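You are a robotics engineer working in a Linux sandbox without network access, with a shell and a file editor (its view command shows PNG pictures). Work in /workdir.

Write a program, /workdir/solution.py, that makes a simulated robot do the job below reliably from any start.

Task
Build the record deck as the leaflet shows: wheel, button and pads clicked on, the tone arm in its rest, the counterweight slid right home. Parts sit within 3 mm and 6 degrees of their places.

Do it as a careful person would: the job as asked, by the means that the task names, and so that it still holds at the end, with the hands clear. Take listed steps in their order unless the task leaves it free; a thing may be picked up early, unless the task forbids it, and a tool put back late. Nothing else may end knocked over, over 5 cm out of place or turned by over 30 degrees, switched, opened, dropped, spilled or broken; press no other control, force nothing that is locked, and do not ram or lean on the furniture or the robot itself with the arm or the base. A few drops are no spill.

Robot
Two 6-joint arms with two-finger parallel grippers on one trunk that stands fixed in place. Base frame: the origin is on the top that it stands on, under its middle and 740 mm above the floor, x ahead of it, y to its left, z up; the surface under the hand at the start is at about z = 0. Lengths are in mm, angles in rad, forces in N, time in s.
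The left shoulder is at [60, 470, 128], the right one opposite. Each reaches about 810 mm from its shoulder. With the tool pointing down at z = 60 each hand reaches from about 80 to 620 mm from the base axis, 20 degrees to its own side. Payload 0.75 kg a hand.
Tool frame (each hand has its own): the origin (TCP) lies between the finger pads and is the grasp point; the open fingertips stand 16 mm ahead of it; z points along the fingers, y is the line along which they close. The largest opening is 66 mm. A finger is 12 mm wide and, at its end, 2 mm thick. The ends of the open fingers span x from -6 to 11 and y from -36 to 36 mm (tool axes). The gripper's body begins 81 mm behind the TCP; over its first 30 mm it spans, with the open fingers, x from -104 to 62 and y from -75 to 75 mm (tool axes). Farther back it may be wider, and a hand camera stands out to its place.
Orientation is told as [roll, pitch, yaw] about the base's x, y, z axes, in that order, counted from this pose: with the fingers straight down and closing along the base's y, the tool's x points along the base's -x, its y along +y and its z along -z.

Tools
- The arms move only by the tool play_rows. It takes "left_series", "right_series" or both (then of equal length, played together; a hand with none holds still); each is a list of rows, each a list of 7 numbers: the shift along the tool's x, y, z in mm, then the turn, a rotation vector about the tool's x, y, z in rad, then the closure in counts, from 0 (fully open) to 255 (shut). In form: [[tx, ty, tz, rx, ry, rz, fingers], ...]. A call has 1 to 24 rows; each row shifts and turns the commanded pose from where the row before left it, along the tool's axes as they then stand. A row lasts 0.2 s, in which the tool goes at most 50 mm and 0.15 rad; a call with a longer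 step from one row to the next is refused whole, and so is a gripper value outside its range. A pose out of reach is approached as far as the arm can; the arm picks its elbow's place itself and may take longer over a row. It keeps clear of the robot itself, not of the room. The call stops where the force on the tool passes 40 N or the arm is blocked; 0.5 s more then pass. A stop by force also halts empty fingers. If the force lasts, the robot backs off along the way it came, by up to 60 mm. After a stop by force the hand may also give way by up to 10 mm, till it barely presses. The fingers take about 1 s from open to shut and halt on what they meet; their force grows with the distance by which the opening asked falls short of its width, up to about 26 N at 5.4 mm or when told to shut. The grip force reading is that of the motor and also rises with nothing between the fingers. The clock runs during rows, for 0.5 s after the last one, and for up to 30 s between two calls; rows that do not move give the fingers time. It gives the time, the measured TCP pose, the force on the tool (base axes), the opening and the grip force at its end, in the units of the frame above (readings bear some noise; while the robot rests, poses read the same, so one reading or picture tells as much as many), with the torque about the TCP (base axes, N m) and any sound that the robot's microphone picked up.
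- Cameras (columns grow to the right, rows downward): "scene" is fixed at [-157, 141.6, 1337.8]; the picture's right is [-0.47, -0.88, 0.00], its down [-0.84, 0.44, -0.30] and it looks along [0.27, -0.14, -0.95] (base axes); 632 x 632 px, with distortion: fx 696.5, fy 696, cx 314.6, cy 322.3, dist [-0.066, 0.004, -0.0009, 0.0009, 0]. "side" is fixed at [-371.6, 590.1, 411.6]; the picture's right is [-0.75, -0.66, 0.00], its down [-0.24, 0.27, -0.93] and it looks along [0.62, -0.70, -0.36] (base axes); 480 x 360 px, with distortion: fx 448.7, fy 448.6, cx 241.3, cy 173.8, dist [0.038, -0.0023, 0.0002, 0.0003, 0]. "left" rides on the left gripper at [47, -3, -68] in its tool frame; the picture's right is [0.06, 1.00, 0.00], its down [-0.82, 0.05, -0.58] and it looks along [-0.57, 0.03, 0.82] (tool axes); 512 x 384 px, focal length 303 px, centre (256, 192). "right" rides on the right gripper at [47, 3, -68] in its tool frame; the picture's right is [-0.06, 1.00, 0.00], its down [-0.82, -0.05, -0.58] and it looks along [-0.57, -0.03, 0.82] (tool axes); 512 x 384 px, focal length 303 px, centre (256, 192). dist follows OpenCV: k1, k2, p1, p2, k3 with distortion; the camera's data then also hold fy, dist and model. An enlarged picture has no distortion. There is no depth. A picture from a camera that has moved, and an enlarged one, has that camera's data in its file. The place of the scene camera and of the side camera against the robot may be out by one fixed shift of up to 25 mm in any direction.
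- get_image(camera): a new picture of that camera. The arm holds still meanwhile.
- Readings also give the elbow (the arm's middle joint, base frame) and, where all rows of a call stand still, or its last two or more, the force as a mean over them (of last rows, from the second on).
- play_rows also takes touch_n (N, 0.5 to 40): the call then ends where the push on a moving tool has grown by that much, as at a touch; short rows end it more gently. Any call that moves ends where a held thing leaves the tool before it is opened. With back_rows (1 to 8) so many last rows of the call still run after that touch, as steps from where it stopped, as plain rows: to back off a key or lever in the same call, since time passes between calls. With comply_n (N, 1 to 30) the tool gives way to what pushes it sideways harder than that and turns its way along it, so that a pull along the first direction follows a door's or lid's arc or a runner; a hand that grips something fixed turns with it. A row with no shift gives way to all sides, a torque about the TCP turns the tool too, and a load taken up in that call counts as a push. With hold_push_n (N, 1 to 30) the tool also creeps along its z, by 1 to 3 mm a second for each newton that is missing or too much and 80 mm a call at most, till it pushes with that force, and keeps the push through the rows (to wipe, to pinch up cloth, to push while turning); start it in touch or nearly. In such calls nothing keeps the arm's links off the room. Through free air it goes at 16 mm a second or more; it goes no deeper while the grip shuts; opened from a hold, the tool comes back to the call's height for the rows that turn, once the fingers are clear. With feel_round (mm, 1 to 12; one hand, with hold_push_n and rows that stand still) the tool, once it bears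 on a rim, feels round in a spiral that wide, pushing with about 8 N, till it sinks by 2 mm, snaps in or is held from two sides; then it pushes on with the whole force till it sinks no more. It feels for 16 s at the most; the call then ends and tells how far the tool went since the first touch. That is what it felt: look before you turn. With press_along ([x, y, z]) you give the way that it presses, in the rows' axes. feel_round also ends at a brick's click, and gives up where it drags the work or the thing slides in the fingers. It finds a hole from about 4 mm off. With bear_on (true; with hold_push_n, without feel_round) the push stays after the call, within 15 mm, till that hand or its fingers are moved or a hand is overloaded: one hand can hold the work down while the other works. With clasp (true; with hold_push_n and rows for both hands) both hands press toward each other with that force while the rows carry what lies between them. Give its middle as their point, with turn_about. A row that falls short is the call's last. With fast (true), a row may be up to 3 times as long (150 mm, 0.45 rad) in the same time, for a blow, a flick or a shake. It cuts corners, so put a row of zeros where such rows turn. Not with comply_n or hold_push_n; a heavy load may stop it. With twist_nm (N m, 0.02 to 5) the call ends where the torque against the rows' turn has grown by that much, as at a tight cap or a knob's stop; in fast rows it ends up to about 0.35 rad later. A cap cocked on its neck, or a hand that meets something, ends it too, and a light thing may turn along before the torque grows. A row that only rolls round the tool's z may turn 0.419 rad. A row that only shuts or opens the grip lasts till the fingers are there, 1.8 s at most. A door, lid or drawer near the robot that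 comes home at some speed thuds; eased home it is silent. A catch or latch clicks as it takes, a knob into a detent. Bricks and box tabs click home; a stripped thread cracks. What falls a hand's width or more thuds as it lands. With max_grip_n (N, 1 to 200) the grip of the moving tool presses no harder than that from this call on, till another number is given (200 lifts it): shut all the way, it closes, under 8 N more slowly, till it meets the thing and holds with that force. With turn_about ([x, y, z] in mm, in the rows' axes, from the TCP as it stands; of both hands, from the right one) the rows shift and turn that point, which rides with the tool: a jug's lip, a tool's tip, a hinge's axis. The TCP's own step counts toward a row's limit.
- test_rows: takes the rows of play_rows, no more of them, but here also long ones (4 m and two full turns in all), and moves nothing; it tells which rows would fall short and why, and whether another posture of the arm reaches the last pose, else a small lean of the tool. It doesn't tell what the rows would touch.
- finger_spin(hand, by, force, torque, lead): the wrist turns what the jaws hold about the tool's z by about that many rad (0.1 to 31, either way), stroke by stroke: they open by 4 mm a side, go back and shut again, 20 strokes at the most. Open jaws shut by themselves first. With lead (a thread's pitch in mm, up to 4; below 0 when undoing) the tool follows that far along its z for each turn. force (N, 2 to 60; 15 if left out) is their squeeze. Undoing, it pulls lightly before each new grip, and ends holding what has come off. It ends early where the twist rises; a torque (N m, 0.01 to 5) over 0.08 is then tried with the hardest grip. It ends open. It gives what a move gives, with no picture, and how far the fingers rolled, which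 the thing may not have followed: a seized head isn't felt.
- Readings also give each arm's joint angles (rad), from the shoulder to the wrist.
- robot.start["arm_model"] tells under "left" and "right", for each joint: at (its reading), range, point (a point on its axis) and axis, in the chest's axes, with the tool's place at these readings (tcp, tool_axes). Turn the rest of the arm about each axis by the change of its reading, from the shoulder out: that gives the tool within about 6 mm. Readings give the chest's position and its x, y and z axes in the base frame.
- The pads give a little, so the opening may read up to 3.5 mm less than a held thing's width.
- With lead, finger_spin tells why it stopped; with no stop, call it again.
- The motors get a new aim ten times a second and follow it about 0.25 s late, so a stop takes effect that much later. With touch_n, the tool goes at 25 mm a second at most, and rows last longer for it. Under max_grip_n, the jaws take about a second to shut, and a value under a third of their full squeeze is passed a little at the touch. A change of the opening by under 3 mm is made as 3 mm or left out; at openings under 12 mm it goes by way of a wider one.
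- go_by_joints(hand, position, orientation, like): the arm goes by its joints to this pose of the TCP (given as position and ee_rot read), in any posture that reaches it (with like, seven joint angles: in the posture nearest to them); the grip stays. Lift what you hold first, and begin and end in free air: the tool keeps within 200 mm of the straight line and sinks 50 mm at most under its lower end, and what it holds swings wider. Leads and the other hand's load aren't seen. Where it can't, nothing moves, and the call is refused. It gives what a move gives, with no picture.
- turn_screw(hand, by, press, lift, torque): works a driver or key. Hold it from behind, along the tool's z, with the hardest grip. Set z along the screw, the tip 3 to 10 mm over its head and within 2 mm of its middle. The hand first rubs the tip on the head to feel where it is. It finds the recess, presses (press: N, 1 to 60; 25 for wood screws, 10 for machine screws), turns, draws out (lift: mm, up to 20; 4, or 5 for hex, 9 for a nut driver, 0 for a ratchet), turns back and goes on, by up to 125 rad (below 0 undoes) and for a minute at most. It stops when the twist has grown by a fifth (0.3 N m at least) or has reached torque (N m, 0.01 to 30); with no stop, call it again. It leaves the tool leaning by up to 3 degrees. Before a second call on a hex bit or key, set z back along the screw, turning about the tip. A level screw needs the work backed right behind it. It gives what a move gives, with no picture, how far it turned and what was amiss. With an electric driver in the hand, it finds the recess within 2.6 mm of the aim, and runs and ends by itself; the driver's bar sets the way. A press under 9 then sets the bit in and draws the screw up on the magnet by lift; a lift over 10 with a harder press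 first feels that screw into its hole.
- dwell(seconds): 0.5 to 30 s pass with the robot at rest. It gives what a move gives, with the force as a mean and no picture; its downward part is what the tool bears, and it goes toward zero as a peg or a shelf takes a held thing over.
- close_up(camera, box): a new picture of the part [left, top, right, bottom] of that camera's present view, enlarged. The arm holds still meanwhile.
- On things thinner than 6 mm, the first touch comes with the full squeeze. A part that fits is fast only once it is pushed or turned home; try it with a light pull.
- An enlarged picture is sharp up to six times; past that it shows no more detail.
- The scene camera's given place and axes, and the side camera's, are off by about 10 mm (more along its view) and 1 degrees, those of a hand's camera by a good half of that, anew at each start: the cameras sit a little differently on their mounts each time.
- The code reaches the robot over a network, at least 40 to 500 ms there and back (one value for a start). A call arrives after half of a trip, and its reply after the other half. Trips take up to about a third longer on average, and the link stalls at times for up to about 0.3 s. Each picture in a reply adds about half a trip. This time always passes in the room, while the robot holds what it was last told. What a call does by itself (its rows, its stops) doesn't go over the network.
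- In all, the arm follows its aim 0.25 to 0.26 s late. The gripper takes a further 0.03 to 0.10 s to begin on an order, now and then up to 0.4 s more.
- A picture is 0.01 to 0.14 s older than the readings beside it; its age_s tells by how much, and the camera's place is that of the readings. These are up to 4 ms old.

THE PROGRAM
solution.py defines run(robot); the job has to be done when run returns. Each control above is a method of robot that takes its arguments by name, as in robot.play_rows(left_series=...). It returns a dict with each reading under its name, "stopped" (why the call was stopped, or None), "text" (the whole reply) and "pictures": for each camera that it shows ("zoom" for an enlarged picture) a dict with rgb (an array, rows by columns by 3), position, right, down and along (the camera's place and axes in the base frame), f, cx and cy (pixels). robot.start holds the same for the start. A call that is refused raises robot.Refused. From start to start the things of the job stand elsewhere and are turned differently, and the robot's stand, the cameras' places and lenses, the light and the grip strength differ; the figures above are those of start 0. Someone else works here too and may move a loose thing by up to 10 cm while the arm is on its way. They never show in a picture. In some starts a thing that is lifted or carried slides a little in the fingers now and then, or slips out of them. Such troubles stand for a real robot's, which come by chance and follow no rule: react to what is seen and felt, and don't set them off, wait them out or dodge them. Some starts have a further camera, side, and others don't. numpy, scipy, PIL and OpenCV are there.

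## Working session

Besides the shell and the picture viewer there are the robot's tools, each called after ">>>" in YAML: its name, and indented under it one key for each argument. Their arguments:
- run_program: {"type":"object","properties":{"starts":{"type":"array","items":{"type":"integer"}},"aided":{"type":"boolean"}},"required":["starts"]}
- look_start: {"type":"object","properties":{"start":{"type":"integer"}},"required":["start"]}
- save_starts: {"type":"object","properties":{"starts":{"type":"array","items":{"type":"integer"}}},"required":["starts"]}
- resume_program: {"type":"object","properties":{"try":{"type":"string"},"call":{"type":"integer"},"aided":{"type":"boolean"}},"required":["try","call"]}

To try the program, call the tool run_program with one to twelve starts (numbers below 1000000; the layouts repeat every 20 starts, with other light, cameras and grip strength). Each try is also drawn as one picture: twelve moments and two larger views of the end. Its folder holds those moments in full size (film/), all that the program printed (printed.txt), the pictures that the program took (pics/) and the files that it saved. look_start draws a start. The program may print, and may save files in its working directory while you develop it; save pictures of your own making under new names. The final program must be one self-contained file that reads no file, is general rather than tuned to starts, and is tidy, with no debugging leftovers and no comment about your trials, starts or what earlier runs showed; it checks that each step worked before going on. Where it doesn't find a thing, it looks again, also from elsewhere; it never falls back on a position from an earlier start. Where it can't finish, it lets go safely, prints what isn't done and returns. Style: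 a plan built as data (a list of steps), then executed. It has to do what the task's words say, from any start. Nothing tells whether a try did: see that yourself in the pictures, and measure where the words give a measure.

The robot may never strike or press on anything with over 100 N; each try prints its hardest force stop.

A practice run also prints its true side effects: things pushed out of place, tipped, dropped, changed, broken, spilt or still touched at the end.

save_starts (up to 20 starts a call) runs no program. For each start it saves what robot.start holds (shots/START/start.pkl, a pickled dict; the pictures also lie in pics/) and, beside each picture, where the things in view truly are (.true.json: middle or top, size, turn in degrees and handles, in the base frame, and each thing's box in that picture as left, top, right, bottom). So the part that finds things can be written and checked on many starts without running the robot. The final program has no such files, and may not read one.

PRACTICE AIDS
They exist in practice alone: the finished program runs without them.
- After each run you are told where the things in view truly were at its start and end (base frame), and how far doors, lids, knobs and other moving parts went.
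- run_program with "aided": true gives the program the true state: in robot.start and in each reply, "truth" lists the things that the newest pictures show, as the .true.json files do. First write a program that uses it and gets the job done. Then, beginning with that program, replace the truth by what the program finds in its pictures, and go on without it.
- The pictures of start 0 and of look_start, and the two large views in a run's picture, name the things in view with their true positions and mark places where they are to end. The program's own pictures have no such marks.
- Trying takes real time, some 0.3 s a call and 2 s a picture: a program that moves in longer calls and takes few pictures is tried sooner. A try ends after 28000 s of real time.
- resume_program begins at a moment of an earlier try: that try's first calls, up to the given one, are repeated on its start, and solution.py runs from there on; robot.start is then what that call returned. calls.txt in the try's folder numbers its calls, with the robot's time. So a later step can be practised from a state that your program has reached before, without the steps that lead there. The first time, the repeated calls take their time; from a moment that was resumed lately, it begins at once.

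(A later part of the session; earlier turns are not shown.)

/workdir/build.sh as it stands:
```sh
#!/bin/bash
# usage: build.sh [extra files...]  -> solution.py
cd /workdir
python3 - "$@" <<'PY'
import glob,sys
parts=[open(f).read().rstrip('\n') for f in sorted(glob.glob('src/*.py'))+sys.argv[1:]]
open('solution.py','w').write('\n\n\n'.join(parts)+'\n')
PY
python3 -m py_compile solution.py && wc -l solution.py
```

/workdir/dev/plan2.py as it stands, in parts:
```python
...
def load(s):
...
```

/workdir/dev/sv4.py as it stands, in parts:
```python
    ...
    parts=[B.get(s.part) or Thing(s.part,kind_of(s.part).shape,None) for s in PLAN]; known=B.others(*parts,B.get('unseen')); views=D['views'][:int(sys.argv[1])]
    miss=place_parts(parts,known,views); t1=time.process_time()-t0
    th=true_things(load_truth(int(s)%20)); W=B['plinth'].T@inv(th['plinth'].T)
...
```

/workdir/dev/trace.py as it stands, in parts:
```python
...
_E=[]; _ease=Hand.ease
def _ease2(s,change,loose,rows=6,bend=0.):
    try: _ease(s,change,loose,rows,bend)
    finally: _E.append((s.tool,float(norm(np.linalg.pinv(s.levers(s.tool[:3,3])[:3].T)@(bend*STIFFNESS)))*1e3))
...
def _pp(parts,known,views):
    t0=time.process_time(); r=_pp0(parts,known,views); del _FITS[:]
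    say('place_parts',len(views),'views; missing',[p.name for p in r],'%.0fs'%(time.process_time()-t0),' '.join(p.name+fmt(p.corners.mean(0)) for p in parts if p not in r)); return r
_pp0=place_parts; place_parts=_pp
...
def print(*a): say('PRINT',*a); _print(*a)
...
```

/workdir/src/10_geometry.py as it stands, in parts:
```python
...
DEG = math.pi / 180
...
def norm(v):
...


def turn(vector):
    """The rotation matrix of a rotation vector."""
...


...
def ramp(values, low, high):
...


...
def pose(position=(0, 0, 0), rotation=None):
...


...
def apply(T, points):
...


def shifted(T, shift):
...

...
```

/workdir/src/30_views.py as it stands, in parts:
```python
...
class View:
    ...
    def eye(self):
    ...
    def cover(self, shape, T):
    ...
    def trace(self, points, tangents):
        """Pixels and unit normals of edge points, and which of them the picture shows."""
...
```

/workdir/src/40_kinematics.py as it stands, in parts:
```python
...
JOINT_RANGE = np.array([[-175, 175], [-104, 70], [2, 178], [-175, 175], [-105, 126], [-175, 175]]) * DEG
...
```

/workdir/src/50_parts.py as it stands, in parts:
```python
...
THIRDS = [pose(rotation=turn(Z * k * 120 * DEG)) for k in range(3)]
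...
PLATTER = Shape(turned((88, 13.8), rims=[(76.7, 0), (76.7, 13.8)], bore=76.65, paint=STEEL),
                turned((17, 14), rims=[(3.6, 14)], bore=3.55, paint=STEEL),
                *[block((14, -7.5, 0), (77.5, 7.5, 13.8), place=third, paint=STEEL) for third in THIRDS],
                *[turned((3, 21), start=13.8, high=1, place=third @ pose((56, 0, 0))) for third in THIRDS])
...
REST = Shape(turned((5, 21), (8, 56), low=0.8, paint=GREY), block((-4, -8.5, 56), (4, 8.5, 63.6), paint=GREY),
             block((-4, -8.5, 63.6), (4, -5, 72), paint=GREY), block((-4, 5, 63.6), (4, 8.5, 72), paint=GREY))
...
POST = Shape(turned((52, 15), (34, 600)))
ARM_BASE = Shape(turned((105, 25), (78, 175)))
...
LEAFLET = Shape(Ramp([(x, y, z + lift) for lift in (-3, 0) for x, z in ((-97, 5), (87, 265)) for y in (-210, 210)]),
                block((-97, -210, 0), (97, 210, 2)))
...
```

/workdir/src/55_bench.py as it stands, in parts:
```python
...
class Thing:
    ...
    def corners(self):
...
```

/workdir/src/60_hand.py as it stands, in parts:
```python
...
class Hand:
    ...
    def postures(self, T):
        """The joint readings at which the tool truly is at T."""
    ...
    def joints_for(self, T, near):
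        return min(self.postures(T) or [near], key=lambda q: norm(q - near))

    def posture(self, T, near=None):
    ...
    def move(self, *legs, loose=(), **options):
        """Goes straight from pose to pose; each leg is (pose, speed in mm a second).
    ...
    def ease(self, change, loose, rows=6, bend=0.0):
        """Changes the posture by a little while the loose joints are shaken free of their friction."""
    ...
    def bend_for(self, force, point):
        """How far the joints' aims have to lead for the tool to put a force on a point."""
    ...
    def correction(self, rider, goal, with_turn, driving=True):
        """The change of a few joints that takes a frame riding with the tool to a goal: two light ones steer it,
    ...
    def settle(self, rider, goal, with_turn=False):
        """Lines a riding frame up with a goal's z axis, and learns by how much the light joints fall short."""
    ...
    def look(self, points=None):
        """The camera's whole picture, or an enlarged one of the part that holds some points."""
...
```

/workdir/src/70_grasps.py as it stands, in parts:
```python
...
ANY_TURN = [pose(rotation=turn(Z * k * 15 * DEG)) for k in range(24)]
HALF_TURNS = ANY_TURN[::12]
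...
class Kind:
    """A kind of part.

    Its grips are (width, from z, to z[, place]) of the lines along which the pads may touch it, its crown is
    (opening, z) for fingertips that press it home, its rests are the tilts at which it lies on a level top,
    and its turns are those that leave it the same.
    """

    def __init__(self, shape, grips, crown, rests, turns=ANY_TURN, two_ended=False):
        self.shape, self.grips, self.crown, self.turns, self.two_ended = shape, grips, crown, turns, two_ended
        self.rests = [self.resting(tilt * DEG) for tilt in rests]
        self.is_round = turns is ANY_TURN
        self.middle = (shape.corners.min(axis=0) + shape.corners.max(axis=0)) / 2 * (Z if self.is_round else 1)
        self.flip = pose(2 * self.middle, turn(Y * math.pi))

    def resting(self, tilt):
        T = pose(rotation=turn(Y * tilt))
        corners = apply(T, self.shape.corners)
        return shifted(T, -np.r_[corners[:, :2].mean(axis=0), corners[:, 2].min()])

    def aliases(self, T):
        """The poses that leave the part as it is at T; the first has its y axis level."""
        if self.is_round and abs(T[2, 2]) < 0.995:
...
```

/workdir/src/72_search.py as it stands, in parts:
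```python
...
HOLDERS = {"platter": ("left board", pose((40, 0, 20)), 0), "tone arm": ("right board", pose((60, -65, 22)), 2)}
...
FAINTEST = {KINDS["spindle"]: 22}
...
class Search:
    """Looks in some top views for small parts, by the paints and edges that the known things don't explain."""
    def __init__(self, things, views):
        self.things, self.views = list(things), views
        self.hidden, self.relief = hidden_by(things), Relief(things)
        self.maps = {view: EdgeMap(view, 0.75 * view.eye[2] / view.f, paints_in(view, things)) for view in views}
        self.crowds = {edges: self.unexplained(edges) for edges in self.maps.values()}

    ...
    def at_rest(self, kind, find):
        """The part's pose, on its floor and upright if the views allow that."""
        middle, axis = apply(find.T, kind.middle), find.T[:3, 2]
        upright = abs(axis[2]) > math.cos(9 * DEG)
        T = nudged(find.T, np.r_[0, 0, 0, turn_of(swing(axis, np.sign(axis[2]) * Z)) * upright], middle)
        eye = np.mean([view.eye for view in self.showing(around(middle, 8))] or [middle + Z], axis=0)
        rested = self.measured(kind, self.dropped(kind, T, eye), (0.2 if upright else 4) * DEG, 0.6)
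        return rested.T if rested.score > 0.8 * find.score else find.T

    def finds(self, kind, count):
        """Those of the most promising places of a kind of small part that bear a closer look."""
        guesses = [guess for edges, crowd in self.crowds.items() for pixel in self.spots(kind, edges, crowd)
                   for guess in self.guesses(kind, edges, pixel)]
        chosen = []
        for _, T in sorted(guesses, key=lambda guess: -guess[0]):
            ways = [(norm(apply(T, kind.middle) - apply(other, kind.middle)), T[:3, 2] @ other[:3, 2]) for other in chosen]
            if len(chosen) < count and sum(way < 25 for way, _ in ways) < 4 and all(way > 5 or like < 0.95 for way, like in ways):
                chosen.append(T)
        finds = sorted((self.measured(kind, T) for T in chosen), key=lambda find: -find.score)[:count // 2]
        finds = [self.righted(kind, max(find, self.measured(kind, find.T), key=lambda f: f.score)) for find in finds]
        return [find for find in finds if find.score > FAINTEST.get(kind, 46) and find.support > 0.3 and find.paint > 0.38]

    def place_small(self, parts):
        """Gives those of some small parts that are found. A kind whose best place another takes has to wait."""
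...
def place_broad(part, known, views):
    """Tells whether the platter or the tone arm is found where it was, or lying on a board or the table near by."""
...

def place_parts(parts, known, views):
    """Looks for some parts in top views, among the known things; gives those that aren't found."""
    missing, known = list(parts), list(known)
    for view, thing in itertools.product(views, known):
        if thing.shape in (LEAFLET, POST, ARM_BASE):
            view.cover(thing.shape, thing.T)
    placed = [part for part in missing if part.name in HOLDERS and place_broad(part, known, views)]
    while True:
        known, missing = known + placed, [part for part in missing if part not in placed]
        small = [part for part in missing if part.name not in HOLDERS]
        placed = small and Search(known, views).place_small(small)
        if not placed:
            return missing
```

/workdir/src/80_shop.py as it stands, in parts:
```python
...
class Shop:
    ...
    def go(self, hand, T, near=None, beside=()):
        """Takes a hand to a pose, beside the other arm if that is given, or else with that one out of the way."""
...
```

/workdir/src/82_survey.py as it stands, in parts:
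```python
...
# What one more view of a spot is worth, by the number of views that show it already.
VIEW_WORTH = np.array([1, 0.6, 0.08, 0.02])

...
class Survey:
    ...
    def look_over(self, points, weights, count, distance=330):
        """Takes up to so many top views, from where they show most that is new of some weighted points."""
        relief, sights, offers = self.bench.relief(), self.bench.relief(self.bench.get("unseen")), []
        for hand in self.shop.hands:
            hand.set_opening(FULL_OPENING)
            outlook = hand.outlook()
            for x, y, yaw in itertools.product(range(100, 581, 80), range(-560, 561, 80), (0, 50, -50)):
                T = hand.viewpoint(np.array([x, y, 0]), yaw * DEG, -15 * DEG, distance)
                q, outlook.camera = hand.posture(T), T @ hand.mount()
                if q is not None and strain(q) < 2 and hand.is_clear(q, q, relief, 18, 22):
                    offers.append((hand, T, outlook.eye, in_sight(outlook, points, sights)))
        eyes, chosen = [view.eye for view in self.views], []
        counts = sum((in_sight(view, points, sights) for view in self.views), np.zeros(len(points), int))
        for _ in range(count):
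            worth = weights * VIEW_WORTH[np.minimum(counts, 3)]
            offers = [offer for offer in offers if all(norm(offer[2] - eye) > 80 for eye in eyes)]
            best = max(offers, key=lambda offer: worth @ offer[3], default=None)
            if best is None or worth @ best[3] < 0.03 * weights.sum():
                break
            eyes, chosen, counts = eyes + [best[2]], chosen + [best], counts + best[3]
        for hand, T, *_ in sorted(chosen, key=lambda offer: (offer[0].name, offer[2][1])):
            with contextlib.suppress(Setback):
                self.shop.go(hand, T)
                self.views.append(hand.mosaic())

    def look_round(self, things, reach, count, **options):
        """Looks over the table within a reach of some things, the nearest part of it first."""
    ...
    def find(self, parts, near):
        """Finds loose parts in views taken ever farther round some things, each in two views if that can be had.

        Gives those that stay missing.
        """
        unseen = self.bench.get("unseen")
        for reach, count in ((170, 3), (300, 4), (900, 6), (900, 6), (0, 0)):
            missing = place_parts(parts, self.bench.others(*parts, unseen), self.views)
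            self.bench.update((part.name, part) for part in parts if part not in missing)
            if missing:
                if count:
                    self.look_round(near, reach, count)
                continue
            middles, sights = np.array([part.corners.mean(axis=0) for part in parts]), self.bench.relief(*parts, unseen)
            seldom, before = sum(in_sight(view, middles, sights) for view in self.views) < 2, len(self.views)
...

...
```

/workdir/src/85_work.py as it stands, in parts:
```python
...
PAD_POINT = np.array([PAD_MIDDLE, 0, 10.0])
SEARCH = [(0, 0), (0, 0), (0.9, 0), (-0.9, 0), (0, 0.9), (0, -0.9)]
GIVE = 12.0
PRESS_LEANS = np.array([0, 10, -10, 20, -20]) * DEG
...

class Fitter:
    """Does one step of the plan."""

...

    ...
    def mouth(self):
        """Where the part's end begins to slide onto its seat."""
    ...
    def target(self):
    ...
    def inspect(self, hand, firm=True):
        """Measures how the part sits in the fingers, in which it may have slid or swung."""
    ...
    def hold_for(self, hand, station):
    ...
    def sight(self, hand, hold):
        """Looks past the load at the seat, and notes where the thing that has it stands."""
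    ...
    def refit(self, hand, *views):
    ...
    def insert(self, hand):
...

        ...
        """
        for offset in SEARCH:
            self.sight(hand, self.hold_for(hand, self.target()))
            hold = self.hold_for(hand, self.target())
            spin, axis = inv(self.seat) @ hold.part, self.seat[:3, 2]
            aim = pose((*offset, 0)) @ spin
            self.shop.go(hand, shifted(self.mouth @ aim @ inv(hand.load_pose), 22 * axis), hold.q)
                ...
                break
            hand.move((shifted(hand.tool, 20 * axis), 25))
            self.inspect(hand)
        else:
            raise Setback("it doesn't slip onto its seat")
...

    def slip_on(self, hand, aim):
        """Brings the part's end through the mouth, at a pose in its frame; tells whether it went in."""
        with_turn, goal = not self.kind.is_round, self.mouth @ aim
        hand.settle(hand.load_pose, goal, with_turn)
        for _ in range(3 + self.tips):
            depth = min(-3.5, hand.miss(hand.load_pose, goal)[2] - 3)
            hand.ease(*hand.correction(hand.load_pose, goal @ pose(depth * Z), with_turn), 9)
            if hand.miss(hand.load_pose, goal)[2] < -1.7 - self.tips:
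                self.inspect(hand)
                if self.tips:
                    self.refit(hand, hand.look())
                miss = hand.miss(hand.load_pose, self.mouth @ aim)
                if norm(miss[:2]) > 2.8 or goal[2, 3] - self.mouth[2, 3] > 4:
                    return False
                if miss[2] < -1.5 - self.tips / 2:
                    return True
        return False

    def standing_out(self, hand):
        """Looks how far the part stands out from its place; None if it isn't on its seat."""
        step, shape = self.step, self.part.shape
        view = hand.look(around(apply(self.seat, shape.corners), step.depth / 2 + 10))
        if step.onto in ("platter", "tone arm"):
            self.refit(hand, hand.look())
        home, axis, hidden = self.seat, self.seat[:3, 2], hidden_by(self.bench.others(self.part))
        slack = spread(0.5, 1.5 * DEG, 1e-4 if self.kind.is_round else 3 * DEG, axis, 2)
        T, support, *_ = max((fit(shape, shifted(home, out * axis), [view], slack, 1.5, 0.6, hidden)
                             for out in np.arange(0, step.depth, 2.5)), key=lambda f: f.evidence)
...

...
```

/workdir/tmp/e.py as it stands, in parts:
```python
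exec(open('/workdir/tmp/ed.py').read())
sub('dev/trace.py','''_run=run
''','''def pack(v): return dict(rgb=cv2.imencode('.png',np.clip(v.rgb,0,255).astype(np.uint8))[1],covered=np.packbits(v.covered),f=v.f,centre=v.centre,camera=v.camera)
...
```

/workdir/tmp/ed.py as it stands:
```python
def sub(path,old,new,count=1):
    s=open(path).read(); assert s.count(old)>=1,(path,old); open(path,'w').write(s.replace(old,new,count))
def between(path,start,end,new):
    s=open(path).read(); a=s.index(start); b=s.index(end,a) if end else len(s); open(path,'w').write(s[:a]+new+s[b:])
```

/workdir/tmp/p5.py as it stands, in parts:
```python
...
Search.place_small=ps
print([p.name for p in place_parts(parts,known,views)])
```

View /workdir/tmp/o.png

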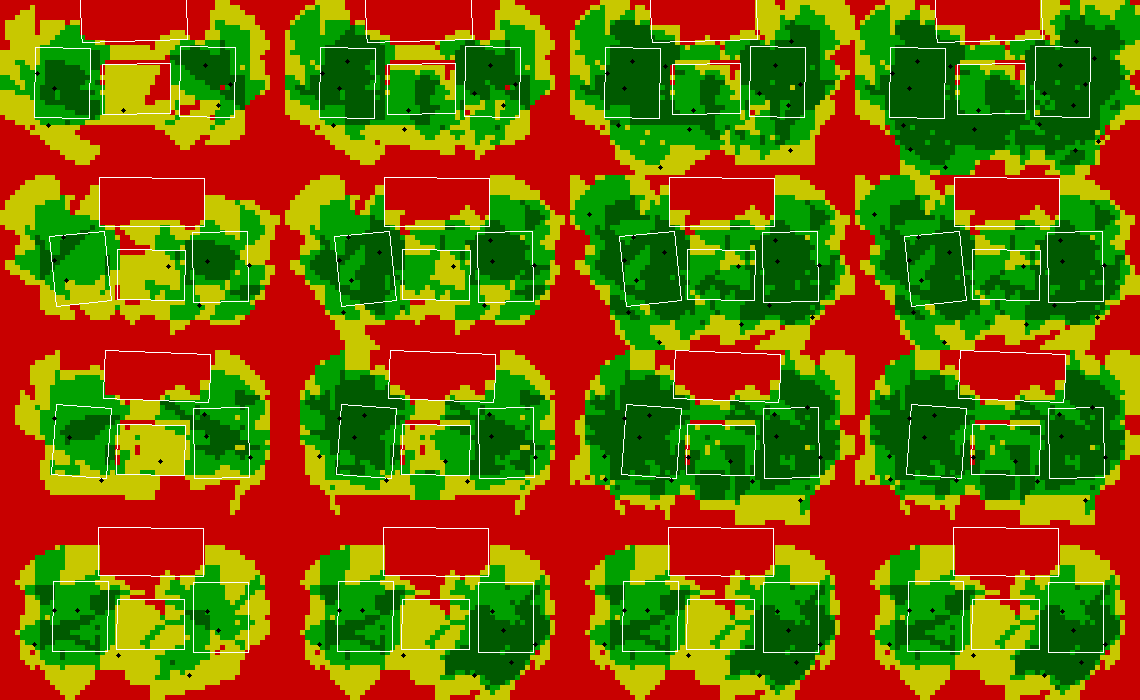

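```bash
cd /workdir; cat > tmp/e1.py <<'E'
exec(open('/workdir/tmp/ed.py').read())
S='src/72_search.py'
sub(S,'''        self.things, self.views = list(things), views
''','''        self.things, self.views, self.leads = list(things), views, []
''')
sub(S,'''        return [find for find in finds if find.score > FAINTEST''','''        self.leads += [apply(find.T, kind.middle) for find in finds[:2] if find.score > 8]
        return [find for find in finds if find.score > FAINTEST''')
between(S,'def place_parts(',None,'''def place_parts(parts, known, views):
    """Looks for some parts in top views, among the known things; gives those that aren't found, and where they may be."""
    missing, known = list(parts), list(known)
    for view, thing in itertools.product(views, known):
        if thing.shape in (LEAFLET, POST, ARM_BASE):
            view.cover(thing.shape, thing.T)
    placed = [part for part in missing if part.name in HOLDERS and place_broad(part, known, views)]
    while True:
        known, missing = known + placed, [part for part in missing if part not in placed]
        small = [part for part in missing if part.name not in HOLDERS]
        if not small:
            return missing, []
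        search = Search(known, views)
        placed = search.place_small(small)
        if not placed:
            return missing, search.leads
''')
S='src/82_survey.py'
sub(S,'VIEW_WORTH = np.array([1, 0.6, 0.08, 0.02])','VIEW_WORTH = np.array([1, 0.3, 0.06, 0.02])')
sub(S,'''for view in self.views), np.zeros(len(points), int))''','''for view in self.views if view.eye[2] < distance),
                     np.zeros(len(points), int))''')
sub(S,'worth @ best[3] < 0.03 * weights.sum()','worth @ best[3] < 0.005 * weights.sum()')
sub(S,'''        for reach, count in ((170, 3), (300, 4), (900, 6), (900, 6), (0, 0)):
            missing = place_parts(''','''        for reach, count in ((170, 3), (220, 4), (400, 5), (900, 6), (900, 6), (0, 0)):
            missing, leads = place_parts(''')
sub(S,'''                if count:
                    self.look_round(near, reach, count)
                continue''','''                if leads:
                    self.look_over(np.array(leads), np.ones(len(leads)), min(count, 2), distance=240)
                if count:
                    self.look_round(near, reach, count)
                continue''')
sub('dev/trace.py','r=_pp0(parts,known,views); del','r,leads=_pp0(parts,known,views); del')
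sub('dev/trace.py',''' for p in parts if p not in r)); return r''',''' for p in parts if p not in r and len(parts)<5),'leads',*map(fmt,leads)); return r,leads''')
sub('dev/sv4.py','miss=place_parts(parts,known,views)','miss,_=place_parts(parts,known,views)')
sub('tmp/p5.py','place_parts(parts,known,views)])','place_parts(parts,known,views)[0]])')
E
python3 tmp/e1.py; grep -n "turns\|HALF_TURNS\|THIRDS" src/*.py | cut -c1-170
```

```text
src/50_parts.py:33:THIRDS = [pose(rotation=turn(Z * k * 120 * DEG)) for k in range(3)]
src/50_parts.py:44:                *[block((14, -7.5, 0), (77.5, 7.5, 13.8), place=third, paint=STEEL) for third in THIRDS],
src/50_parts.py:45:                *[turned((3, 21), start=13.8, high=1, place=third @ pose((56, 0, 0))) for third in THIRDS])
src/60_hand.py:207:        """How a point that rides with the tool moves, and how the tool turns, with each joint."""
src/70_grasps.py:7:HALF_TURNS = ANY_TURN[::12]
src/70_grasps.py:23:    and its turns are those that leave it the same.
src/70_grasps.py:26:    def __init__(self, shape, grips, crown, rests, turns=ANY_TURN, two_ended=False):
src/70_grasps.py:27:        self.shape, self.grips, self.crown, self.turns, self.two_ended = shape, grips, crown, turns, two_ended
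src/70_grasps.py:29:        self.is_round = turns is ANY_TURN
src/70_grasps.py:44:        return [end @ spin for end in ends for spin in self.turns]
src/70_grasps.py:80:    "platter": Kind(PLATTER, [(15, 0, 13.8, pose((27, 0, 0)) @ half) for half in HALF_TURNS], (22, 14), (0,), THIRDS),
src/70_grasps.py:82:    "rest": Kind(REST, [(17, 56, 72)], (12, 72), (90,), HALF_TURNS),
src/70_grasps.py:84:    "tone arm": Kind(TONE_ARM, [(22, 0, 18.5, half) for half in HALF_TURNS], (8, 20), (0,), [np.eye(4)]),
src/72_search.py:14:    turns = [near @ pose(rotation=turn(Z * k * pitch)) for k in range(-int(yaw / pitch), int(yaw / pitch) + 1)]
src/72_search.py:15:    starts = [level_with(near, slide(shape, turns, view, reach, step, hidden), view) for view in views]
src/75_plan.py:12:    Step("pad 1", "platter", THIRDS[0] @ pose((56, 0, 13.8)), 7.2, clicks=True),
src/75_plan.py:13:    Step("pad 2", "platter", THIRDS[2] @ pose((56, 0, 13.8)), 7.2, clicks=True),
src/75_plan.py:14:    Step("pad 3", "platter", THIRDS[1] @ pose((56, 0, 13.8)), 7.2, clicks=True),
src/80_shop.py:92:                turns = [T @ pose(rotation=turn(Z * k * yaw)) for k in range(-6, 7)]
src/80_shop.py:93:                start = level_with(T, slide(thing.shape, turns, view, 15, 1, hidden), view)
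src/85_work.py:36:        return Station([self.seat @ spin for spin in self.kind.turns], self.bench.relief(self.part), way_out,
src/85_work.py:147:        A pad is left loose on its pin, by which it turns the platter back to its place.
src/85_work.py:231:        spins = HALF_TURNS if self.kind.turns is HALF_TURNS else ANY_TURN
src/85_work.py:273:        touch = self.touches([middle @ half for half in HALF_TURNS], grasps, self.bench.relief(*pinched), self.hands)
```

```bash
cd /workdir; cat > tmp/e1.py <<'E'
exec(open('/workdir/tmp/ed.py').read())
S='src/70_grasps.py'
between(S,'''    Its grips are''','''    def resting(self''','''    Its grips are (width, from z, to z[, place]) of the lines along which the pads may touch it, its crown is
    (opening, z) for fingertips that press it home, and its rests are the tilts at which it lies on a level top.
    """

    def __init__(self, shape, grips, crown, rests, is_round=True, two_ended=False):
        self.shape, self.grips, self.crown, self.is_round, self.two_ended = shape, grips, crown, is_round, two_ended
        self.rests = [self.resting(tilt * DEG) for tilt in rests]
        self.turns = ANY_TURN if is_round else ANY_TURN[:1]
        self.middle = (shape.corners.min(axis=0) + shape.corners.max(axis=0)) / 2 * (Z if is_round else 1)
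        self.flip = pose(2 * self.middle, turn(Y * math.pi))

''')
sub(S,'''Kind(PLATTER, [(15, 0, 13.8, pose((27, 0, 0)) @ half) for half in HALF_TURNS], (22, 14), (0,), THIRDS),''',
'''Kind(PLATTER, [(15, 0, 13.8, third @ pose((27, 0, 0)) @ half) for third in THIRDS for half in HALF_TURNS],
                    (22, 14), (0,), is_round=False),''')
sub(S,'''[(17, 56, 72)], (12, 72), (90,), HALF_TURNS),''','''[(17, 56, 72, half) for half in HALF_TURNS], (12, 72), (90, -90), is_round=False),''')
sub(S,'''(8, 20), (0,), [np.eye(4)]),''','''(8, 20), (0,), is_round=False),''')
sub('src/85_work.py','if self.kind.turns is HALF_TURNS else','if self.part.shape is REST else')
sub('src/72_search.py','''        return rested.T if rested.score > 0.8 * find.score else find.T
''','''        T = rested.T if rested.score > 0.8 * find.score else find.T
        return T if T[0, 0] > 0 else T @ HALF_TURNS[1]
''')
E
python3 tmp/e1.py; grep -n "== weight fit" -A26 runs/039_start64/log.txt | cut -c1-330;  grep -n "== bearing fit" -A42 runs/039_start78/log.txt | grep -v "^.*confirm\|settle" | cut -c1-260
```

```text
233:== weight fit_part clock 1075.2 cpu 209
234- confirm #647 s0.72 d(-0.7 0.3 1.5 -0.0 -0.4 0.0) v103  
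235- inspect #652 s0.81 h8 d(0.7 -0.2 -1.0 -0.1 -2.6 -0.2) v104 open 21.8 
236-take #652  right cost 14.0 lean 42 w23 op41 short0 tool(8.1 0.0 14.5) 
237-inspect #656 s0.65 h8 d(0.4 -0.1 0.6 -0.0 3.3 0.6) v105 open 21.8 
238- settle #663  (-1.3 0.5 5.1) (-0.9 0.6 3.7) (-0.8 0.8 1.6) (-0.6 0.8 0.2) (1.0 0.1 -0.4) (1.4 -0.2 -0.1) 
239- inspect #665 s0.65 h9 d(-0.1 -0.0 -0.0 0.0 -0.2 -0.0) v106 open 21.8 
240-slip_on #665  True (-0.5 -1.0 -4.0) F(1.3 1.0 -1.5) 
241-drive #670  (0.1 -0.8 15.7) (-0.0 -0.5 9.6) (1.3 -1.3 4.3) (1.0 -0.1 2.4) (0.1 -1.8 -1.7)3 F(4.5 1.4 1.3) 
242-let go at (-0.8 0.5 -1.6) rot(-2.9 -10.8 -169.2) F(4.5 1.4 1.3)
243-# 672 play_rows | right hand out of reach, approached as far as the arm can: row 6 (row 6: joint 5 at its end (1 is at the shoulder); short by 15.0 mm and 0.0 rad)
244-PRINT weight: the right arm fell short
245- # 676 play_rows | right hand out of reach, approached as far as the arm can: row 1 (row 1: joint 5 at its end (1 is at the shoulder); short by 4.0 mm and 0.017 rad)
246-back_off #676   !! the right arm fell short
247-PRINT weight: the right arm fell short
248-back_off #678   
249-face #680   
250- refit #682 s0.44 d(0.7 -0.3 -0.0 -0.0 -0.0 0.6) v107 rot(-0.0 -0.0 1.1) 
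251-standing_out #682 s0.77 d(0.4 -0.4 0.1 0.0 -0.3 0.7) v108 0.4 
252-  approach #685  right cost 0.2 q(52.8 18.0 89.2 -0.0 73.2 -40.7) 
253-  settle #689  (-0.5 -0.7 6.6) (-0.3 -0.8 6.9) (-0.4 -0.4 7.2) (0.1 -0.0 7.5) 
254- pinch #691   
255-squeeze #694   
256- refit #696 s0.46 d(0.5 0.6 -0.0 -0.0 -0.0 0.2) v109 rot(-0.0 -0.0 1.3) 
257-standing_out #696 s0.66 d(0.1 -0.0 -0.1 0.0 -0.8 -1.7) v110 0.1 
258-== wheel review clock 1163.4 cpu 220
259-face #699   
5:== bearing fit_part clock 215.7 cpu 156
7- inspect #157 s0.53 h8 d(0.2 0.1 -0.2 0.3 0.0 -0.0) v2 open 14.8 
8-take #157  right cost 8.4 lean 130 w16 op34 short2 tool(-8.7 0.0 4.3) 
9- let go at (-155.9 -221.6 -5.6) rot(20.4 78.7 -24.2) F(1.0 -1.1 -1.8)
11-set_down #163   
13- inspect #173 s0.66 h8 d(0.3 0.5 -0.5 -0.2 -0.7 -1.0) v5 open 22.9 
14-take #173  right cost 9.4 lean 42 w24 op42 short4 tool(6.1 0.0 31.8) 
15-refit #178 s0.84 d(0.6 -0.3 0.0 0.0 0.0 0.3) v6 rot(0.0 0.0 -0.3) 
16-inspect #180 s0.78 h9 d(-0.4 0.1 0.1 -0.1 -0.1 0.0) v7 open 22.9 
18-slip_on #188  False (-0.3 0.2 1.0) (0.5 -0.5 0.5) (0.8 -0.2 0.4) F(-1.1 1.0 0.0) 
19-inspect #190 s0.78 h9 d(-0.1 -0.1 0.1 -0.1 0.1 -0.0) v8 open 22.9 
20-refit #194 s0.83 d(-0.3 0.2 0.0 0.0 -0.0 0.0) v9 rot(0.0 0.0 -0.3) 
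21-inspect #196 s0.78 h9 d(-0.0 -0.0 0.0 -0.1 0.0 0.0) v10 open 22.9 
23-slip_on #201  False (0.2 0.0 0.7) (1.0 -0.6 0.0) (1.1 -0.6 -0.2) F(-0.7 0.2 0.2) 
24-inspect #203 s0.78 h9 d(-0.0 -0.0 -0.0 0.0 0.0 0.0) v11 open 22.9 
25-refit #207 s0.85 d(-0.2 0.1 0.0 0.0 0.0 -0.1) v12 rot(0.0 0.0 -0.3) 
26-inspect #209 s0.77 h9 d(-0.0 0.0 0.0 0.0 0.1 -0.0) v13 open 22.9 
28-slip_on #215  False (-0.7 0.3 1.4) (-0.5 -0.3 1.2) (-0.8 0.0 1.2) F(-0.9 -0.7 0.7) 
29-inspect #217 s0.78 h9 d(-0.0 -0.0 0.0 -0.0 0.0 -0.0) v14 open 22.9 
30-refit #221 s0.84 d(-0.1 0.3 0.0 0.0 0.0 0.1) v15 rot(0.0 0.0 -0.2) 
31-inspect #223 s0.77 h9 d(-0.0 0.0 0.0 0.0 0.1 -0.0) v16 open 22.9 
33-slip_on #231  False (-0.0 -0.7 0.3) (0.2 -0.9 0.1) (0.3 -1.0 -0.1) F(0.8 5.4 2.3) 
34-inspect #233 s0.76 h9 d(-0.0 -0.0 0.0 -0.0 0.0 -0.0) v17 open 22.9 
35-refit #237 s0.84 d(0.1 0.5 0.0 0.0 -0.0 0.0) v18 rot(0.0 -0.0 -0.2) 
36-inspect #241 s0.77 h9 d(0.0 -0.0 0.0 -0.0 -0.0 -0.0) v19 open 22.9 
38-slip_on #250  False (-0.4 -0.5 1.3) (-0.4 -0.7 1.2) (-0.5 -0.7 1.2) F(-0.4 -4.3 -0.1) 
39-inspect #252 s0.75 h9 d(-0.0 -0.0 0.0 -0.1 0.0 0.0) v20 open 22.9 
40-refit #256 s0.84 d(-0.1 0.1 0.0 0.0 0.0 0.0) v21 rot(0.0 -0.0 -0.2) 
41-inspect #258 s0.78 h9 d(0.0 -0.0 0.0 -0.0 0.0 0.0) v22 open 22.9 
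43-slip_on #265  False (-0.3 -1.4 1.3) (-0.4 -1.3 1.4) (-0.7 -1.3 1.3) F(-0.4 1.0 2.0) 
44-inspect #267 s0.77 h9 d(0.0 -0.0 -0.0 -0.0 0.0 0.0) v23 open 22.9 
45-PRINT bearing: it doesn't slip onto its seat
46-back_off #271   
47-inspect #272 s0.81 h9 d(0.0 -0.0 -0.0 -0.0 0.0 0.0) v24 open 22.9 
```

```bash
cd /workdir; sed -n 48,85p runs/039_start78/log.txt | grep -v "refit\|inspect" | cut -c1-420; python3 tmp/mont.py tmp/o.png 3 0.7 runs/039_start78/v007*.jpg runs/039_start78/v008*.jpg runs/039_start78/v006*.jpg
```

```text
 settle #282  (0.2 -0.9 8.0) (0.2 -0.9 8.1) (0.1 -1.2 8.8) (-0.0 0.2 8.3) 
slip_on #285  False (-0.4 1.1 1.1) (-0.4 1.0 0.9) (-0.3 0.7 0.9) F(-0.4 0.9 1.2) 
 settle #296  (-1.1 0.4 7.8) (0.2 0.0 7.9) 
slip_on #300  True (0.8 -0.1 0.3) (1.0 -0.5 -1.4) (0.9 -0.5 -1.8) F(-0.7 2.9 0.8) 
drive #308  (1.2 -1.0 15.4) (1.5 -1.2 14.2)5 (1.5 -1.7 12.1)8 (1.3 -1.4 10.0)8 (0.8 -1.7 8.8)9 (0.3 -1.7 4.6)12 (0.1 -1.7 3.5)10 (-0.0 -1.3 -0.1)13 F(1.5 1.8 9.9) 
let go at (2.3 -1.1 4.1) rot(-6.8 6.6 166.4) F(1.5 1.8 9.9)
standing_out #311 s0.82 d(-1.0 0.1 11.9 -2.1 3.0 -0.0) v31 11.9 
 approach #316  left cost 0.1 q(-65.5 36.2 65.6 2.0 80.3 0.3) 
 settle #317  (0.0 -0.2 5.5) 
 drive #329  (0.0 0.5 25.8) (0.6 0.4 24.4) (0.7 -0.2 23.8)4 (0.7 -0.8 23.2)8 (0.4 -0.9 18.3)12 (0.5 -0.8 17.3)9 (0.7 -0.8 13.8)12 (0.7 -0.9 12.6)11 (0.7 -0.9 12.6)14 (0.7 -0.9 12.6)19 (0.6 -0.9 12.7)24 (0.7 -0.9 12.7)26 F(-3.3 6.1 21.5) 
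press #330   
standing_out #331 s0.79 d(-0.8 0.9 0.1 -0.1 -0.4 -0.0) v32 0.1 
== spindle fit_part clock 557.9 cpu 195
 confirm #335 s0.74 d(0.2 0.5 0.0 0.0 -0.4 0.0) v33  
take #340  right cost 3.3 lean 0 w7 op25 short0 tool(3.0 0.0 54.8) 
 settle #354  (0.7 -0.1 6.0) (-0.5 -0.3 6.1) (0.3 -0.7 6.2) (-0.2 -0.1 7.0) 
slip_on #356  True (0.8 0.0 -3.7) F(1.1 3.5 0.0) 
drive #361  (0.6 -0.0 23.9) (0.3 -0.2 17.3) (0.4 -0.6 11.2) (0.2 0.0 3.3) (0.5 -0.2 0.1) F(1.0 3.1 2.8) 
let go at (-1.1 -1.8 0.2) rot(-1.4 3.2 59.3) F(1.0 3.1 2.8)
standing_out #364 s0.74 d(0.2 0.2 1.5 0.4 -0.3 0.0) v38 1.5 
 approach #370  left cost 0.1 q(-65.6 36.1 66.2 2.0 79.9 0.2) 
 settle #371  (0.2 -0.1 6.4) 
 drive #380  (0.5 -0.2 17.1) (-0.1 0.4 12.3) (0.4 0.5 12.3) (0.5 0.5 12.3)5 (0.4 0.5 12.3)10 (0.5 0.5 12.3)15 (0.6 0.5 12.2)20 (0.5 0.6 12.2)25 (0.6 0.6 12.1)26 F(2.8 -3.3 32.7) 
press #381   
standing_out #382 s0.74 d(0.0 0.5 0.4 -0.5 -0.3 -0.0) v39 0.4 
== wheel fit_part clock 649.0 cpu 204
 confirm #388 s0.75 d(-1.2 0.4 2.8 0.3 -0.1 0.8) v40  
```

View /workdir/tmp/o.png

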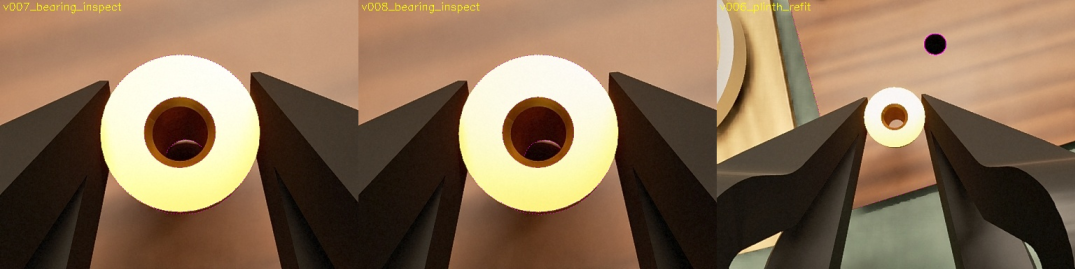

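```bash
cd /workdir; for r in runs/038_* runs/039_*; do echo -n "${r#runs/}: "; awk '/^== .* fit_part/{printf " %s:",substr($2,1,3)} /^slip_on/{printf "%s",substr($3,1,1)}' $r/log.txt; echo; done; grep -h "^slip_on.*False" runs/038_*/log.txt runs/039_start6*/log.txt | cut -c1-150; grep -h "^slip_on.*True" runs/038_*/log.txt runs/039_*/log.txt | awk '{n=gsub(/\(/,"("); c[n-1]++} END{for(k in c) print k,c[k]}'
```

```text
038_start60:  bea:T spi:T whe:T but:T pla:T pad:T pad:FFT pad:T res:T pil:T ton:T wei:T
038_start61:  bea:T spi:T whe:T but:T pla:T pad:T pad:T pad:T res:T pil:T ton:T wei:T
038_start73:  bea:T spi:T whe:T but:T pla:T pad:T pad:FT pad:T res:T pil:T ton:T wei:FT
039_start63:  bea:T spi:T whe:FFFT but:T pla:T pad:T pad:T pad:T res:T pil:T ton:T wei:T
039_start64:  bea:FFT spi:T whe:T but:T pla:T pad:T pad:T pad:T res:T pil:FFT ton:T wei:T
039_start65: 
039_start68:  bea:T spi:T whe:T but:T pla:T pad:T pad:T pad:T res:T pil:T ton:T wei:T
039_start72:  bea:
039_start78:  bea:FFFFFFFT spi:T whe:FT but:T pla:T pad:T pad:T pad:T res:T pil:T ton:T wei:T
slip_on #364  False (2.7 -0.5 2.5) (1.9 -1.1 1.2) (1.4 -0.2 -1.2) F(-1.6 0.3 -0.8) 
slip_on #387  False (1.6 -2.2 1.5) (1.9 -0.7 -0.2) (1.1 -0.5 -1.0) F(-1.2 1.8 0.0) 
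slip_on #343  False (-2.4 -2.0 1.6) (-2.0 -1.2 -0.3) (-1.1 -0.6 -1.8) F(-0.5 -1.7 -0.1) 
slip_on #570  False (8.3 9.7 -7.7) F(0.4 2.9 0.2) 
slip_on #202  False (0.2 -0.4 -1.0) (0.2 -0.4 -1.0) (0.2 -0.5 -1.0) F(3.6 2.1 1.4) 
slip_on #216  False (-0.2 0.1 -1.4) (0.1 0.1 -1.1) (0.2 -0.2 -1.1) F(3.7 0.8 5.1) 
slip_on #234  False (0.1 0.7 -1.4) (0.1 0.7 -1.5) (0.2 0.7 -1.4) F(-0.6 -2.8 0.1) 
slip_on #149  False (0.2 0.5 -0.6) (0.5 0.6 -0.9) (0.5 0.4 -1.2) F(0.5 2.0 3.3) 
slip_on #165  False (0.2 0.6 0.6) (0.5 -0.1 -0.1) (0.9 -0.5 -1.1) F(0.9 2.3 -1.0) 
slip_on #575  False (-1.0 -0.3 0.2) (-0.2 0.3 -0.2) (-0.4 0.2 -0.3) F(-1.1 -1.5 -0.2) 
slip_on #592  False (-1.2 -0.4 0.0) (-1.1 -0.6 0.0) (-1.3 -0.6 0.0) F(-1.1 -2.5 -1.7) 
1 70
2 10
3 4
```

```bash
cd /workdir; cat > tmp/e1.py <<'E'
exec(open('/workdir/tmp/ed.py').read())
S='src/85_work.py'
sub(S,'''SEARCH = [(0, 0), (0, 0), (0.9, 0), (-0.9, 0), (0, 0.9), (0, -0.9)]
''','''SEARCH = np.mgrid[-2.5:2.6:0.25, -2.5:2.6:0.25].reshape(2, -1).T
''')
sub(S,'''class Fitter:
''','''def likeliest_mouth(stops):
    """Where a mouth truly is, given where a part's end came to a stop: near the low stops, away from the high ones."""
    belief = np.exp(-(SEARCH ** 2).sum(axis=1) / 2)
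    for stop in stops:
        ways = np.linalg.norm(SEARCH - stop[:2], axis=1)
        is_low = stop[2] < max(other[2] for other in stops) - 0.6
        belief *= 0.15 + (ramp(ways, 1.6, 0.6) if is_low else ramp(ways, 0.6, 1.4))
    return SEARCH[belief.argmax()]


class Fitter:
''')
sub(S,'''        for offset in SEARCH:
            self.sight(hand, self.hold_for(hand, self.target()))
''','''        stops = []
        for _ in range(6):
            self.sight(hand, self.hold_for(hand, self.target()))
''')
sub(S,'aim = pose((*offset, 0)) @ spin','aim = pose((*likeliest_mouth(stops), 0)) @ spin')
sub(S,'''                break
            hand.move((shifted(hand.tool, 20 * axis), 25))
''','''                break
            stops.append(hand.miss(hand.load_pose, self.mouth))
            hand.move((shifted(hand.tool, 20 * axis), 25))
''')
between(S,'    def slip_on(self','    def standing_out(self','''    def slip_on(self, hand, aim):
        """Brings the part's end through the mouth, at a pose in its frame; tells whether it went in.

        The hand goes on, and follows the end sideways, for as long as that sinks.
        """
        with_turn, goal = not self.kind.is_round, self.mouth @ aim
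        hand.settle(hand.load_pose, goal, with_turn)
        for stroke in range(8):
            before, is_firm = hand.miss(hand.load_pose, goal), stroke > 0 and not self.tips
            end = goal @ pose((*before[:2] * is_firm / 2, min(-3.5, before[2] - 3)))
            push = min(2 * stroke, 4) * is_firm * (before[2] < 0)
            hand.ease(*hand.correction(hand.load_pose, end, with_turn), 9, hand.bend_for(-push * goal[:3, 2], goal[:3, 3]))
            height = hand.miss(hand.load_pose, goal)[2]
            if height < -1.7 - self.tips:
                self.inspect(hand)
                if self.tips:
                    self.refit(hand, hand.look())
                miss = hand.miss(hand.load_pose, self.mouth @ aim)
                if norm(miss[:2]) > 2.8 or goal[2, 3] - self.mouth[2, 3] > 4:
                    return False
                if miss[2] < -1.5 - self.tips / 2:
                    return True
            if stroke >= 2 and height > before[2] - 0.15:
                break
        return False

''')
sub('src/60_hand.py','''        return min(self.postures(T) or [near], key=lambda q: norm(q - near))
''','''        """The posture for T that lies nearest to another, as far as the joints go."""
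        q = min(self.postures(T) or [near], key=lambda q: norm(q - near))
        return np.clip(q, JOINT_RANGE[:, 0] + 2.5 * DEG, JOINT_RANGE[:, 1] - 2.5 * DEG)
''')
E
python3 tmp/e1.py; python3 - <<'E'
import pickle
c=pickle.load(open('/workdir/runs/039_start64/calls.pkl','rb'))
import numpy as np
for i in range(652,673): 
    n,kw,r=c[i]
    if 'right_joint angles' in r: print(i+1,n,np.round(np.degrees(np.delete(r['right_joint angles'],2)),1),r['right_position'])
E
```

```text
653 play_rows [  36.1    0.4  122.5  -50.5   31.7 -106.1] [447.0, -288.0, 116.0]
654 go_by_joints [  32.3   52.5   41.5   40.6  121.6 -146.7] [389.6, -130.4, 120.5]
655 play_rows [  32.7   53.4   45.    39.3  118.3 -149.5] [386.9, -128.2, 94.1]
657 play_rows [  33.8   47.1   56.    36.6  111.3 -152.8] [370.7, -128.8, 92.1]
658 play_rows [  33.7   47.    56.2   36.8  111.3 -153. ] [369.8, -128.9, 91.8]
659 play_rows [  33.7   47.    56.5   37.1  111.5 -153. ] [368.5, -129.2, 92.0]
660 play_rows [  33.7   47.    56.9   37.5  111.6 -153. ] [366.5, -129.4, 91.9]
661 play_rows [  33.7   46.9   57.3   37.9  111.8 -153.1] [365.1, -129.4, 92.0]
662 play_rows [  33.7   46.9   57.2   38.2  112.  -153. ] [364.6, -129.2, 93.6]
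663 play_rows [  33.7   46.9   57.    38.2  112.1 -152.8] [364.9, -129.0, 94.1]
664 play_rows [  34.5   46.9   57.1   37.3  112.2 -153. ] [361.0, -127.4, 92.7]
666 play_rows [  34.9   46.8   57.1   36.8  112.9 -153. ] [357.8, -127.8, 93.5]
667 play_rows [  35.8   46.8   57.    35.7  113.9 -153. ] [351.8, -127.8, 93.4]
668 play_rows [  36.7   46.8   56.7   34.7  114.9 -153.1] [346.6, -127.1, 94.9]
669 play_rows [  37.4   46.8   56.4   33.3  115.4 -152.8] [344.7, -128.0, 94.4]
670 play_rows [  38.1   46.7   56.4   32.8  115.5 -152.7] [340.6, -126.0, 94.1]
671 play_rows [  38.2   46.7   56.3   32.8  115.6 -152.5] [340.1, -125.7, 94.4]
672 play_rows [  36.    52.4   40.5   34.9  125.1 -147.8] [371.2, -128.8, 121.1]
673 go_by_joints [  36.    52.4   40.2   34.9  125.1 -147.8] [371.4, -128.4, 121.6]
```

```bash
cd /workdir; cat > tmp/e1.py <<'E'
exec(open('/workdir/tmp/ed.py').read())
sub('src/60_hand.py','''        for _ in range(6):
            change, light = self.correction(rider, goal, with_turn, driving=False)
''','''        goal = goal @ pose(self.miss(rider, goal)[2] * Z)
        for _ in range(6):
            change, light = self.correction(rider, goal, with_turn, driving=abs(self.miss(rider, goal)[2]) > 2)
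''')
sub('dev/trace.py',"def _ease2(s,change,loose,rows=6,bend=0.):","def _ease2(s,change,loose,rows=6,bend=0.):")
E
python3 tmp/e1.py; cat dev/plan2.py; (python3 dev/plan2.py 0 9 | cut -c1-300 &  python3 dev/plan2.py 3 5 | cut -c1-300; wait); ./build.sh dev/trace.py
```

```text
# planner on detected benches
__name__='x'; exec(open('/workdir/dev/svl.py').read())
def load(s):
    D=pickle.load(open('tmp/bench%s.pkl'%s,'rb')); st=dict(D['start']); st['pictures']=pickle.load(open('/workdir/shots/0/start.pkl','rb'))['pictures']
    shop=Shop(Stub(st))
    for h,f,m in zip(shop.hands,D['flaws'],D['mounts']): h.flaws,h.told_mount=f,m
    for k,T in D['after'].items(): shop.bench.add(k,SHAPES[k],T)
    return shop
def plan(shop,only=None):
    out=[]
    for st in PLAN:
        f=Fitter(shop,st); t=f.part; k=f.kind
        for it in range(4 if not only or st.part in only else 0):
            t0=time.time(); tg=f.target(); so=Station(k.aliases(t.T),tg.relief); c,direct=next_carry(shop.hands,k,so,tg); d=None if direct else c
            out.append(st.part[:5]+('*' if d else '')+(' NONE' if c is None else ' %s%.0f(%.0f,%.0f) l%.0f'%(c.hand.name[0],c.cost,c.take.cost,c.leave.cost,angle_between(c.grasp.tool[:3,2],-Z)/DEG)+(' s%d'%c.leave.short if c.leave.short else ''))+(' %.0fs'%(time.time()-t0) if time.time()-t0>8 else ''))
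            if not d: break
            t.T=d.leave.part; out[-1]+=' at %s tilt %.0f'%(t.T[:3,3].round(),angle_between(t.T[:3,2],Z)/DEG)
        t.T=f.seat; shop.bench.seated[st.part]=st
    return '|'.join(out)



def loadtrue(s):
    shop=Shop(Stub(pickle.load(open('shots/%d/start.pkl'%s,'rb'))))
    for k,t in true_things(load_truth(s)).items(): shop.bench.add(k,SHAPES[k],t.T)
    return shop
if sys.argv[0].endswith('plan2.py'):
    for s in map(int,sys.argv[1:]): t0=time.time(); print(s,plan(load(s) if s>=20 else loadtrue(s)),'%.0fs'%(time.time()-t0),flush=True)
0 beari r6(0,1) l0 s2|spind r3(0,0) l12|wheel r10(2,2) l50|butto r4(0,0) l0|platt l4(0,0) l0|pad 1 l9(1,1) l24|pad 2 l8(0,0) l12|pad 3 l7(0,0) l0|rest r3(0,0) l0|pilla r3(0,0) l0|tone  r4(0,0) l0|weigh r10(1,3) l105 29s
9 beari r7(0,2) l12 s6|spind r3(0,0) l12|wheel r10(3,3) l50|butto r4(0,0) l0|platt l4(0,0) l0|pad 1 l8(0,1) l12|pad 2 l8(0,1) l12|pad 3 l17(6,2) l42|rest r3(0,0) l0|pilla r3(0,0) l0|tone  r4(0,0) l0|weigh r8(1,3) l120 22s
3 beari r6(0,1) l0 s2|spind r3(0,0) l12|wheel* r7(0,0) l105 at [ 145. -225.   11.] tilt 90|wheel r8(1,2) l50|butto r5(1,0) l0|platt l4(0,0) l0|pad 1 l8(0,0) l12|pad 2 l8(0,0) l12|pad 3 l7(0,0) l0|rest r3(0,0) l0|pilla r4(0,0) l12|tone  r4(0,0) l0|weigh r14(5,2) l60 39s
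5 beari r8(1,1) l24 s4|spind* r5(0,0) l105 15s at [ 141. -228.   10.] tilt 90|spind r8(1,2) l50|wheel r12(3,3) l50|butto r5(0,0) l12|platt l4(0,0) l0|pad 1 l7(0,1) l0|pad 2 l7(0,1) l0|pad 3 l7(0,0) l0|rest r3(0,0) l0|pilla r3(0,0) l0|tone  r4(0,0) l0|weigh* r6(0,0) l180 at [ 125. -120.   12.] tilt 1
2511 solution.py
```

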